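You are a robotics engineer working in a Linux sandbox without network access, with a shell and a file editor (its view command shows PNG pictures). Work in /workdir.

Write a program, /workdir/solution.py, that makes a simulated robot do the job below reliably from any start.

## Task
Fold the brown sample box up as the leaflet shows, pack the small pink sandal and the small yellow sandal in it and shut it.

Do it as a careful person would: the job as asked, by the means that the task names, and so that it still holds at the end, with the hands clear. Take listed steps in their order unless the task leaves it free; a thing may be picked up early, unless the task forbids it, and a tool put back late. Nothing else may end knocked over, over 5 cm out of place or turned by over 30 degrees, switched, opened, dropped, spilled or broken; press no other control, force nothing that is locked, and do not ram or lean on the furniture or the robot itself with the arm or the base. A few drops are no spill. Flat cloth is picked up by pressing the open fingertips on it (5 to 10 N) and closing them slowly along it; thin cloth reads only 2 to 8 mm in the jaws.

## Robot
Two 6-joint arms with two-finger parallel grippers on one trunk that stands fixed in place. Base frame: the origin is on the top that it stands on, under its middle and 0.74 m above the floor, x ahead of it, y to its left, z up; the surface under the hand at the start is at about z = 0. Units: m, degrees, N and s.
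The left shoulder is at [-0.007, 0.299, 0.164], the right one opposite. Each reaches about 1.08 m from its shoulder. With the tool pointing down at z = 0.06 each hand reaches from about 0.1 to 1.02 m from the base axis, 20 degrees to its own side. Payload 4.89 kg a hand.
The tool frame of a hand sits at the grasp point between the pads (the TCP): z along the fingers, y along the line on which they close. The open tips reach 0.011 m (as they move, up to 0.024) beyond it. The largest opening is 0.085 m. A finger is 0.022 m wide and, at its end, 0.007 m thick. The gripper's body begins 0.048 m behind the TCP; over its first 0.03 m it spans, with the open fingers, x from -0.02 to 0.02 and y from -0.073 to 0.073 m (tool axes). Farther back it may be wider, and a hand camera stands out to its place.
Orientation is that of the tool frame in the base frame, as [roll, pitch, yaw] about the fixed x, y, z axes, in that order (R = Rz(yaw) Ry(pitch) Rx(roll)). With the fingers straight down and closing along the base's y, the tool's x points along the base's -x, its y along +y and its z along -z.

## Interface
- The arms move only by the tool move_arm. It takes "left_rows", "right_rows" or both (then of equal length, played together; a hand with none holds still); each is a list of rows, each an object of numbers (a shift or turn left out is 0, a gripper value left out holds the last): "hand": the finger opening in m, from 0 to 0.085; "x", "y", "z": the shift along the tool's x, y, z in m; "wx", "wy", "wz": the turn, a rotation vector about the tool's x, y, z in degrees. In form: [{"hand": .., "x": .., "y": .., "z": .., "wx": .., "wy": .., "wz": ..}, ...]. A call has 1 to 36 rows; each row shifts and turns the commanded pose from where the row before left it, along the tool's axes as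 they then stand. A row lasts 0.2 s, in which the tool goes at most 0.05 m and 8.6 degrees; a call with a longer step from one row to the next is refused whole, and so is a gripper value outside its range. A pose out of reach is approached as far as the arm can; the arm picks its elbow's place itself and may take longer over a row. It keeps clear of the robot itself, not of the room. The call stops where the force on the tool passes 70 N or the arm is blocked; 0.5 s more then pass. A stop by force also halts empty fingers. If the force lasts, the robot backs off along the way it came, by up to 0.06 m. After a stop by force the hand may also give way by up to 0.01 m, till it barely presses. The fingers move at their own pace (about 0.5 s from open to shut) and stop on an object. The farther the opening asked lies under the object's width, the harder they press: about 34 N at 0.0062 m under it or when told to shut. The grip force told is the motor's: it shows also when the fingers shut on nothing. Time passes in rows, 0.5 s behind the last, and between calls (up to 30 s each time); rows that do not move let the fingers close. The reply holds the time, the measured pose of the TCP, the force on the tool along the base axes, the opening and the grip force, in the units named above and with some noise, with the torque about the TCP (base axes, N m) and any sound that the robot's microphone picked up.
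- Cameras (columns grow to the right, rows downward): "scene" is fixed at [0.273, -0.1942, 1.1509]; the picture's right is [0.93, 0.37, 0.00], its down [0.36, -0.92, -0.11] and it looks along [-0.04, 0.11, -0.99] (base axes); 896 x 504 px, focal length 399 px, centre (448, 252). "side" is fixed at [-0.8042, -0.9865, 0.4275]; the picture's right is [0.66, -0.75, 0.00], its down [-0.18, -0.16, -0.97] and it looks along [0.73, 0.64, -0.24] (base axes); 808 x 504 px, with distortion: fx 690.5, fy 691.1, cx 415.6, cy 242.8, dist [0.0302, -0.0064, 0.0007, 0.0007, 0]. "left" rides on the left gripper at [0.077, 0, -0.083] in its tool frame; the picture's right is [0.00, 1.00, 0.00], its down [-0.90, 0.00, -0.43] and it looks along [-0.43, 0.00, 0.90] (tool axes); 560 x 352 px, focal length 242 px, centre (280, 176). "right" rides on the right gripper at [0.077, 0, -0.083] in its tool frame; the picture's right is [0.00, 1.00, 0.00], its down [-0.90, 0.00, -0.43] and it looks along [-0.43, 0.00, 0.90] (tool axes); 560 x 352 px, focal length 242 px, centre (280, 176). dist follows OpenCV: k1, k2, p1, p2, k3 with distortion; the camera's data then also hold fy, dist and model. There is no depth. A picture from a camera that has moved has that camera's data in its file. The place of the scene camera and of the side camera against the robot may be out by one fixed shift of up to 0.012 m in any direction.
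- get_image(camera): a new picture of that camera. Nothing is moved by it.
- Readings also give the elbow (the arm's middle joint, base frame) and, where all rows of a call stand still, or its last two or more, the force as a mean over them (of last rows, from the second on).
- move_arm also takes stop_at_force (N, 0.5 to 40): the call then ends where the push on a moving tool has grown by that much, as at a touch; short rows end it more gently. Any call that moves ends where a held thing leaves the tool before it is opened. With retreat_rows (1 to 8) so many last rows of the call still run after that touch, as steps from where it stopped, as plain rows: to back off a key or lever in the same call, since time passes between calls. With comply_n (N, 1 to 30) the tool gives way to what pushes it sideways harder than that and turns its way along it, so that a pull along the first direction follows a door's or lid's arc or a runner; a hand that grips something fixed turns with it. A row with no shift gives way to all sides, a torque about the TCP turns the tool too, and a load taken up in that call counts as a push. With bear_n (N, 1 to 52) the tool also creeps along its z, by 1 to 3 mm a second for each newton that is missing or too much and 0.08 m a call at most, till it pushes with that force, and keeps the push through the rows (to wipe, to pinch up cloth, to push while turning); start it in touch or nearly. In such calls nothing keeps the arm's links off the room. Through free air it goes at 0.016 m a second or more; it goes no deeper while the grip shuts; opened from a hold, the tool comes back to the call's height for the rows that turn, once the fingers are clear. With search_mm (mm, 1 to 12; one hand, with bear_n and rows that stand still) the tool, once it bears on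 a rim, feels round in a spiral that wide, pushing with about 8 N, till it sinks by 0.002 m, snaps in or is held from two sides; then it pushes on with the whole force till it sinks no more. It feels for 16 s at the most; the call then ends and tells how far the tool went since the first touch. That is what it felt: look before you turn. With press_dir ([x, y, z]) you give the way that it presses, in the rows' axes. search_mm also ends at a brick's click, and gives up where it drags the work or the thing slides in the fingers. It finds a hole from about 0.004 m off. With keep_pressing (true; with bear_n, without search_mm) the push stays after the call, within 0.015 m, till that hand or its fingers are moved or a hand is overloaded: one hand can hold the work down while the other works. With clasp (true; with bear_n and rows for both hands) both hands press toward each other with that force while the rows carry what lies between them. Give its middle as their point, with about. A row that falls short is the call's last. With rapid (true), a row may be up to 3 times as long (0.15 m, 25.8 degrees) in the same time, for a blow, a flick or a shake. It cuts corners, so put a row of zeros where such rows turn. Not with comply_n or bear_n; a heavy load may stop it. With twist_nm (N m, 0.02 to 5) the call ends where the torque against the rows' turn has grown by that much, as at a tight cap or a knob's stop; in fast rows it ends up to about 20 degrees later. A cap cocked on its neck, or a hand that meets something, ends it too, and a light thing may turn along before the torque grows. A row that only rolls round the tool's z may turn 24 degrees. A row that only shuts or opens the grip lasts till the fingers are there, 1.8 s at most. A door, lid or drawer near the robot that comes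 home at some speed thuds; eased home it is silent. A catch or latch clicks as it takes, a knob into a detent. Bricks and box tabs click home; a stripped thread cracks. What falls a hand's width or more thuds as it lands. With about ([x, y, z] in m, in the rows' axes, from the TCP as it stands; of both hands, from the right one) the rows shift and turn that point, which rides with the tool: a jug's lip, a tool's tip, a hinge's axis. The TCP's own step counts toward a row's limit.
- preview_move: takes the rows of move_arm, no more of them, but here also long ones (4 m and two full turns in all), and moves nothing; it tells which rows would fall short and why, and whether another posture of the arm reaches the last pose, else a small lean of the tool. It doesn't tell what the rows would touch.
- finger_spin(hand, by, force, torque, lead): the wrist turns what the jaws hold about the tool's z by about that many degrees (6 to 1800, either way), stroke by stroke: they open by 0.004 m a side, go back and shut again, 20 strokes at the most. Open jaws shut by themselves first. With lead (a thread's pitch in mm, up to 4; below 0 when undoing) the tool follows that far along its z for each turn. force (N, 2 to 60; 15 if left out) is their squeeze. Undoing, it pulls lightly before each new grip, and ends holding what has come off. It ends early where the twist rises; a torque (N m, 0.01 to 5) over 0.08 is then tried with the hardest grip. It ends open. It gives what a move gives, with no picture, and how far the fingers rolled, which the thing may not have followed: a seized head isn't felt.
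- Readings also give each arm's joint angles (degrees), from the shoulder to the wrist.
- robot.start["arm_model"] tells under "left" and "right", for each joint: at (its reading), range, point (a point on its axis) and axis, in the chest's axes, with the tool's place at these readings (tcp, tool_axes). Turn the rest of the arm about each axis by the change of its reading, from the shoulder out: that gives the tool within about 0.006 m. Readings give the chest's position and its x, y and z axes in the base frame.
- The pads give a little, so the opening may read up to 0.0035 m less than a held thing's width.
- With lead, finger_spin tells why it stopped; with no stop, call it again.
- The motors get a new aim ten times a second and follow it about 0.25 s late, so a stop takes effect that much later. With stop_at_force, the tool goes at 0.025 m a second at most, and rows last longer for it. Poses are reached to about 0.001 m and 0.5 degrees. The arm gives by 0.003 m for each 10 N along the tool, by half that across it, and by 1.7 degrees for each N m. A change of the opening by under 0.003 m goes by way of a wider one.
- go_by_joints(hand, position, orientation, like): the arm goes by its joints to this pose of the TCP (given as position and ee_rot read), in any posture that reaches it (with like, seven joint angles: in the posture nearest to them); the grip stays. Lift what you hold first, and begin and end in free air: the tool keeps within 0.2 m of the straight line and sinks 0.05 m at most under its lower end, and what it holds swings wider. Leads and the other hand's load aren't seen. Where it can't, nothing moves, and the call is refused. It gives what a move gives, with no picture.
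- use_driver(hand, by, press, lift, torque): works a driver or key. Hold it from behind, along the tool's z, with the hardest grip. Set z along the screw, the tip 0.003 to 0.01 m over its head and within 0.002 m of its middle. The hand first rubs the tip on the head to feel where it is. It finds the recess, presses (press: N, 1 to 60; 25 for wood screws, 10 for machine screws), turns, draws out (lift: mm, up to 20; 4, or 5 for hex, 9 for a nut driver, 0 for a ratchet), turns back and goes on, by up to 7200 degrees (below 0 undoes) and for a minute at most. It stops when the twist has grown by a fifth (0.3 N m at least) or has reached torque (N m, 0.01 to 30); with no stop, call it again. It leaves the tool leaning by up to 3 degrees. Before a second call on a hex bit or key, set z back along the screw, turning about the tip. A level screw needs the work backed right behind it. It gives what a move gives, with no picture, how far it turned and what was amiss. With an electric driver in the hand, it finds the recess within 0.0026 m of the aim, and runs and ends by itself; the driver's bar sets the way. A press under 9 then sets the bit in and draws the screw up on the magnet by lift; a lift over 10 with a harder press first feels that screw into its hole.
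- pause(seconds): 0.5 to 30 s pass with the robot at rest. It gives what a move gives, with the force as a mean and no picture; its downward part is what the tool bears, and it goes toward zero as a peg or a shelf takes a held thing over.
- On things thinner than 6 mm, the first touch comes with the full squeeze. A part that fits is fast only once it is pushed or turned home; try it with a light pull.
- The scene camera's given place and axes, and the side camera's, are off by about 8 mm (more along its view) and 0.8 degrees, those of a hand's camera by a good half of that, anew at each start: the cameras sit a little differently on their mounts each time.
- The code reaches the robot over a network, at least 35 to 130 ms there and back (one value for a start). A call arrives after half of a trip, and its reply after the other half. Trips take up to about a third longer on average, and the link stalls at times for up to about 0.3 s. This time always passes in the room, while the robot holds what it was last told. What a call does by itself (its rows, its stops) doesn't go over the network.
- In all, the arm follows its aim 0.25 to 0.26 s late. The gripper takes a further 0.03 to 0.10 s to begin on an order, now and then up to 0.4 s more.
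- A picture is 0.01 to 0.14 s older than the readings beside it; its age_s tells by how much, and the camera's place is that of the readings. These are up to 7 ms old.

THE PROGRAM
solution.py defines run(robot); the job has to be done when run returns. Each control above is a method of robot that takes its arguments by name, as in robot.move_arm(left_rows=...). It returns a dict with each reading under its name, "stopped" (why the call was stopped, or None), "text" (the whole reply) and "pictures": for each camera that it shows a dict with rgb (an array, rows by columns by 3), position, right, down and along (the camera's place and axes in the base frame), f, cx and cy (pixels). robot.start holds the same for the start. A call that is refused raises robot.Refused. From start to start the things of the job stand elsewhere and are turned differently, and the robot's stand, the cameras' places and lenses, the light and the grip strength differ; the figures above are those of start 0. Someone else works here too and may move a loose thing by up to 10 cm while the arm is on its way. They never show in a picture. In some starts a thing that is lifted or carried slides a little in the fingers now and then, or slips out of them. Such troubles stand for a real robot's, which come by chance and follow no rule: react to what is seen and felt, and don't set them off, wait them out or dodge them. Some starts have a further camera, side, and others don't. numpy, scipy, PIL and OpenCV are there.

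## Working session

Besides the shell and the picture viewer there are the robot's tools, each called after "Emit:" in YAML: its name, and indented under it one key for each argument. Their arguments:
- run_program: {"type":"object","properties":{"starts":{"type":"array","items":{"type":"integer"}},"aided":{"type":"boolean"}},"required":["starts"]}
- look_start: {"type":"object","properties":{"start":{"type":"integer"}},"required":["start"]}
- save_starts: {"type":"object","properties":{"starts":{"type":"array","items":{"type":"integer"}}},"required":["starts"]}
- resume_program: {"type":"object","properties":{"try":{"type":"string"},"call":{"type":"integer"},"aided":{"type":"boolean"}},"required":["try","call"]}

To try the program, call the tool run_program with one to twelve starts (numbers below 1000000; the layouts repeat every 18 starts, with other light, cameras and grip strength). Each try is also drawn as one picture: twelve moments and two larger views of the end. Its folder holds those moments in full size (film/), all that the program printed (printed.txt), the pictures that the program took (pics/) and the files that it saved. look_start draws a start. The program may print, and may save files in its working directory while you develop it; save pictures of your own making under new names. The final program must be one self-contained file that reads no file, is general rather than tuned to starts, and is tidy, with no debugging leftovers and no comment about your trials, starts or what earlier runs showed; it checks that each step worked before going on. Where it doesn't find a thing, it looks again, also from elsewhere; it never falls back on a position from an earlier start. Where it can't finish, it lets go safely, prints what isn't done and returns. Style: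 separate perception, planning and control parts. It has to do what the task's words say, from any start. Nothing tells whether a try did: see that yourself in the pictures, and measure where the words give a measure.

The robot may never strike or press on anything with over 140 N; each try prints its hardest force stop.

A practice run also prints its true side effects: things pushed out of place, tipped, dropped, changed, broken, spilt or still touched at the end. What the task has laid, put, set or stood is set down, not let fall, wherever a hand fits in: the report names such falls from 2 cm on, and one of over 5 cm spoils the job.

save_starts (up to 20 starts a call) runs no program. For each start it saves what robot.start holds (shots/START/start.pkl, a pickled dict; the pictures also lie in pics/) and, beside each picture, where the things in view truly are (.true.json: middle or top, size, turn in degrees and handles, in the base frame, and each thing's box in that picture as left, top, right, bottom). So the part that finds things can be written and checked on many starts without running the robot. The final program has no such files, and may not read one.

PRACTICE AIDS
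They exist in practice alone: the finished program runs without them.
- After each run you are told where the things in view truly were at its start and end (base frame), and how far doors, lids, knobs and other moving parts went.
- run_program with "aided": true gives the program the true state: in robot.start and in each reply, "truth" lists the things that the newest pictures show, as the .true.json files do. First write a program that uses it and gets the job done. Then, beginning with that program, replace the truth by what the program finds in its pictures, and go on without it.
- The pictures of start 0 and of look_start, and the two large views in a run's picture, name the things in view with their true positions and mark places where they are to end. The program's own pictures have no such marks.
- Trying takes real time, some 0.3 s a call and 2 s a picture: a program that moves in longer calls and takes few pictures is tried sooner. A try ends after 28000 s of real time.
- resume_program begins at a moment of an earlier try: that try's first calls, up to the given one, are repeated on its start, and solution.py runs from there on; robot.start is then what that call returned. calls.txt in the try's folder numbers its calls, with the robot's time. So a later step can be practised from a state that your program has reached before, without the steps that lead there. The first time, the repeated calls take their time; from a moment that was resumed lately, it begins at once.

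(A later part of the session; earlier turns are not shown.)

```bash
cd /workdir; md5sum solution.py old/final_v8.py runs/112_start118/solution.py; python3 - <<'E'
import cv2,numpy as np,glob
ims=[]
def add(f,s):
    im=cv2.imread(f); im=cv2.resize(im[90:370,240:686],(560,352)) if 'scene' in f else im
    cv2.putText(im,f'{s} '+f.split('/')[-1][:-4],(5,20),0,0.7,(0,0,255),2); ims.append(im)
for s in (119,122):
    fs=sorted(glob.glob(f'runs/112_start{s}/pics/*_scene.png'))
    for f in (fs[-2],fs[-1]): add(f,s)
for f in sorted(glob.glob('runs/112_start118/pics/*.png'))[-3:]: add(f,118)
add(sorted(glob.glob('runs/111_start111/pics/*_scene.png'))[-2],111)
cv2.imwrite('v/p.png',np.vstack([np.hstack(ims[i:i+4]) for i in range(0,8,4)]))
E
sed -n '14,108p;397,428p' src/j_job.py; grep -n "#" solution.py | grep -v "# ---" ; grep -n "open(\|print(\|^import\|^from" solution.py
```

```text
cce6782ef9f0969b364c010c41eec702  solution.py
cce6782ef9f0969b364c010c41eec702  old/final_v8.py
cce6782ef9f0969b364c010c41eec702  runs/112_start118/solution.py
def prise_edge(arms, hand, stroke):
    """Pushes on a flat panel's edge and takes it along upward, so that it stays ajar."""
    radius, depth = stroke.crease.reach + 0.006, 0.0025
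    arms.settle(hand, stroke.start)
    for _ in range(3):
        if arms.move(hand, stroke.at(radius + FINGER, -depth, RAKE), step=0.004):
            return
        if arms.force(hand)[2] > 5:
            break
        depth += (8 - arms.force(hand)[2]) / 3500
    ground = arms.pose(hand)[0][2]
    radius -= 0.008
    for _ in range(6):
        if arms.move(hand, stroke.at(radius + FINGER, -depth, RAKE), step=0.004) or arms.pose(hand)[0][2] > ground + 0.0018:
            return
        felt = arms.force(hand) @ stroke.crease.out
        if felt > 10:
            break
        radius -= min(0.0035, (13 - felt) / 2000)
    arms.move(hand, *stroke.prise(radius, depth))


def raise_panel(arms, hand, hold, stroke, angle):
    """Prises a panel ajar if it is flat, then takes it with the fingers' backs till it stands."""
    holder, ajar = OTHER[hand], angle > 12
    for _ in range(6):
        if not ajar:
            prise_edge(arms, hand, stroke)
        arms.must(hand, raised(stroke.start, max(arms.aim[hand][0][2] - stroke.start[0][2], 0.0)), stroke.start, step=0.02)
        if arms.move(hand, stroke.pose(15), *stroke.arc(15, 85, 7), settle=3) == OUT_OF_REACH:
            break
        ajar = arms.force(hand)[2] > 8
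        if not ajar and (angle > 40 or arms.force(hand) @ stroke.crease.out > 1.2):
            return
        if arms.force(holder)[2] < 25:
            arms.bear_down(holder, hold, 40)
        if not ajar:
            arms.must(hand, raised(stroke.start, 0.04))
    raise Failed("the fingertips don't catch the panel's edge")


def fold_over(arms, hand, hold, stroke, angle, last):
    """Folds a panel far enough over that it springs back to where it belongs."""
    arms.pin(OTHER[hand], hold, 40)
    raise_panel(arms, hand, hold, stroke, angle)
    arms.must(hand, *stroke.arc(85, last - 25, 7), *stroke.arc(last - 25, last, 4), settle=3)
    arms.must(hand, *stroke.arc(last, 50, 12), raised(stroke.pose(50), 0.07))
    arms.unpin(OTHER[hand], hold)


def pinch(arms, hand, what):
    if not 0.0012 < arms.grip(hand, 0.0, 3) < 0.007:
        raise Failed(f"the jaws missed {what}")


def twist_ear(arms, hand, hold, path, dwell):
    """Turns an ear far enough in that it springs back to where it belongs; tells whether it stayed in the jaws."""
    arms.pin(OTHER[hand], hold, 30)
    arms.must(hand, opened(path[0], 0.035))
    pinch(arms, hand, "the ear")
    arms.must(hand, *path[1:], swing=8.4, settle=dwell)
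    kept, clear = arms.width(hand) > 0.0012, opened(path[-4], 0.035)
    arms.must(hand, *path[-2:-5:-1], swing=8.4)
    arms.must(hand, clear, clear, clear, backed(clear, 0.06))
    arms.unpin(OTHER[hand], hold)
    return kept


def roll_front(arms, hand, hold, stroke, angle):
    """Rolls the front wall over the ears and keeps it in the jaws."""
    arms.pin(OTHER[hand], hold, 40)
    if angle > 70:
        arms.must(hand, *stroke.catch_limp(), step=0.014)
    else:
        raise_panel(arms, hand, hold, stroke, angle)
        arms.must(hand, *stroke.arc(85, 176, 5), *stroke.catch(), step=0.008)
    arms.must(hand, *stroke.roll(), step=0.006)
    if not 0.006 < arms.grip(hand, 0.004, 3) < 0.034:
        raise Failed("the front wall isn't between the jaws")
    arms.unpin(OTHER[hand], hold)


def press_tabs(arms, hand, rim, tabs):
    """Presses on the front wall till its tabs click home, and stays on it lightly; tells how many did."""
    clicks = 0
    arms.must(hand, raised(rim, 0.004))
    for depth in np.arange(0.004, 0.028, 0.003):
        stopped = arms.move(hand, raised(rim, -depth), step=0.004)
        clicks += arms.reading["text"].count("click")
        if stopped or clicks >= tabs or arms.force(hand)[2] > 58:
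            break
    arms.must(hand, (arms.pose(hand)[0] - 0.003 * UP, *rim[1:]))
    return clicks



    def fold_flap(self, place):
        self.fold_panel("flap", place, flap_strokes, FLAP_FOLD, {"flap": float(FLAP_REST)})

    def fold_ear(self, side, end, place):
        ear = ("ear", side, end)
        hand, hold, path = self.set_up(place, lambda box: ear_twists(box, side, end, self.angles[ear]))
        self.expect({ear: 90.0}, {ear: 20.0})
        if not twist_ear(self.arms, hand, hold, path, 24 if end < 0 else 5):
            self.expect({ear: 45.0}, {ear: 15.0})
        self.look()

    def fold_front(self, place):
        arms = self.arms
        hand, hold, stroke = self.set_up(place, front_strokes, [{"inner": 90}, {"front": 45, "inner": 90}], hands=("left",))
        self.expect({"front": 90.0, "top": 85.0, "inner": 95.0}, {"front": 50.0, "top": 35.0, "inner": 65.0},
                    {"front": 50.0, "top": 3.0, "inner": 54.0}, {"inner": 45.0})
        roll_front(arms, hand, hold, stroke, self.angles["front"] + self.angles["top"] + self.angles["inner"])
        self.press_rim(1, {OTHER[hand]: [arms.aim[hand]]})
        for side in (-1, 1):
            if self.clicks == 1:
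                self.press_rim(side, arms.stands(self.room()))

    def press_rim(self, side, stands):
        """Presses the front wall home on one side; the other hand, if it holds the wall, lets go meanwhile."""
        arms, options = self.arms, list(rim_presses(self.box, side))
        hand, number, other = chosen(plan_alone(self.room(), options, stands), "press the tabs home")
        over, rim = options[number][1]
        arms.reach(self.room(), {hand: over, OTHER[hand]: other})
        self.clicks += press_tabs(arms, hand, rim, 2 - self.clicks)
        if other[0][2] < RIM:
            arms.grip(OTHER[hand], 0.035, 3)
14:# Geometry
88:# The box and the sandals
182:# Perception
571:# Planning: arm kinematics and clearances
718:# Planning: the room, the box and free paths
963:# Planning: looks and moves of the whole box
1071:# Planning: the folds
1317:# Planning: the sandals
1410:# Control: the arms
1563:# Control: the folds
1702:# Control: the job
3:import collections
4:import copy
5:import math
6:import re
8:import cv2
9:import numpy as np
10:from scipy import ndimage, optimize
11:from scipy.spatial.transform import Rotation
1836:                print(f"Trouble with the step '{what}': {trouble}")
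2120:        print("The box is folded, packed and shut.")
2123:        print(f"Not done: {trouble}, and the steps after it.")
```

View /workdir/v/p.png

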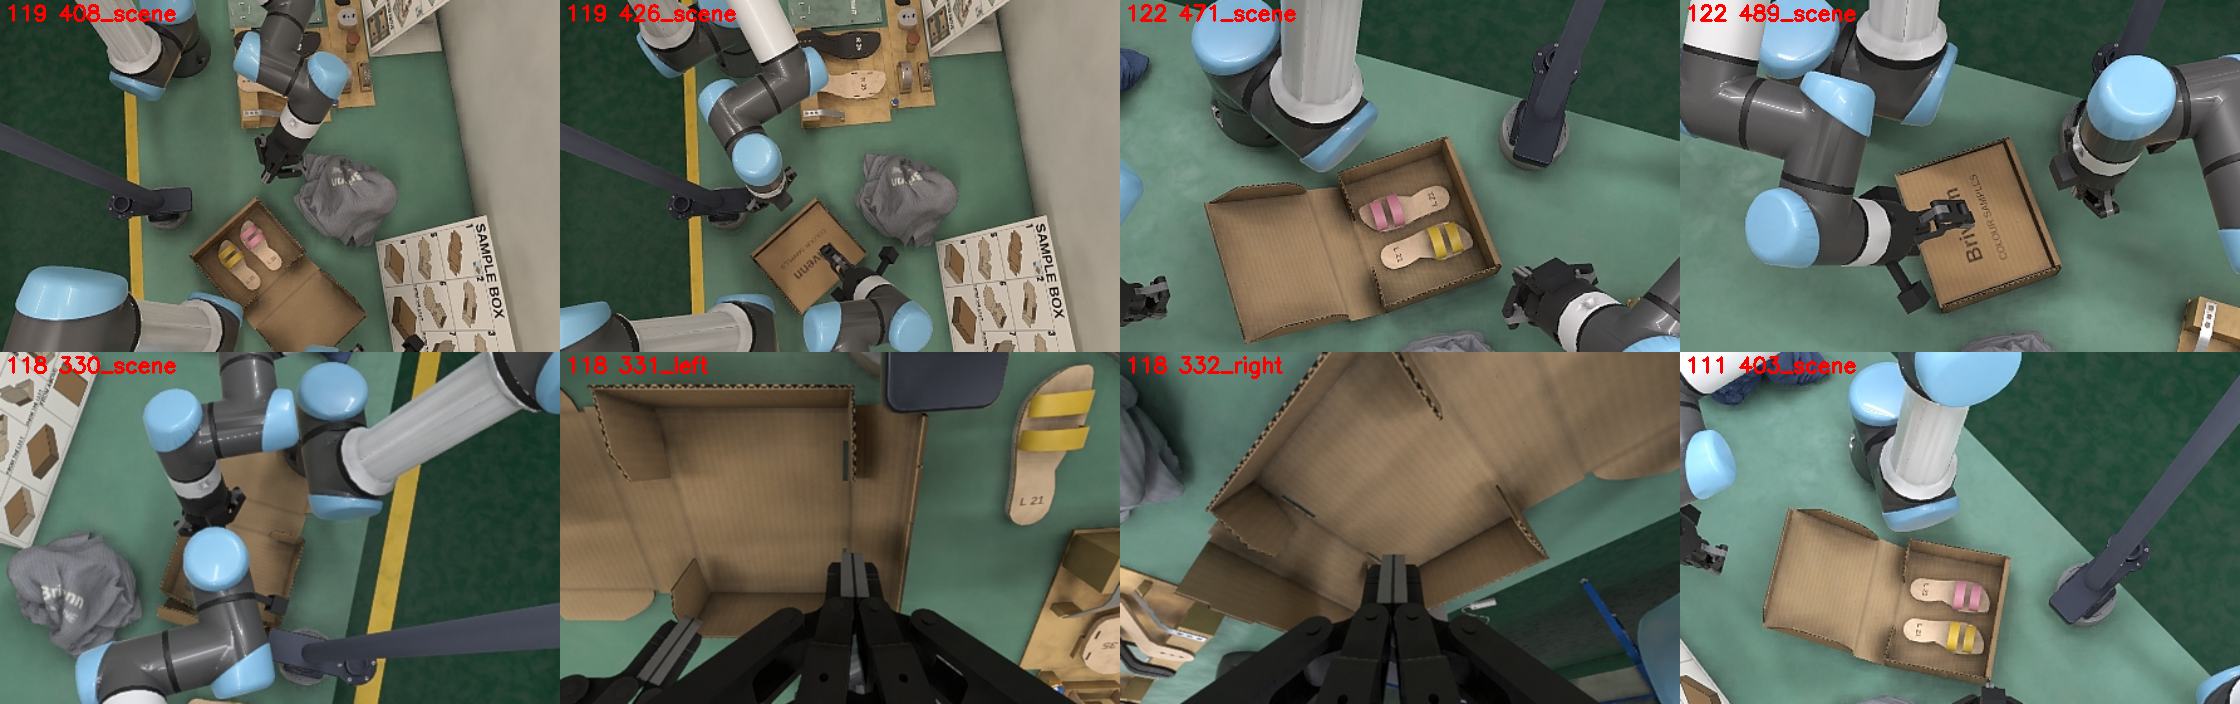

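```bash
cd /workdir && md5sum solution.py old/final_v8.py && python3 -m py_compile solution.py && echo compiled && wc -l solution.py
```

```text
cce6782ef9f0969b364c010c41eec702  solution.py
cce6782ef9f0969b364c010c41eec702  old/final_v8.py
compiled
2123 solution.py
```

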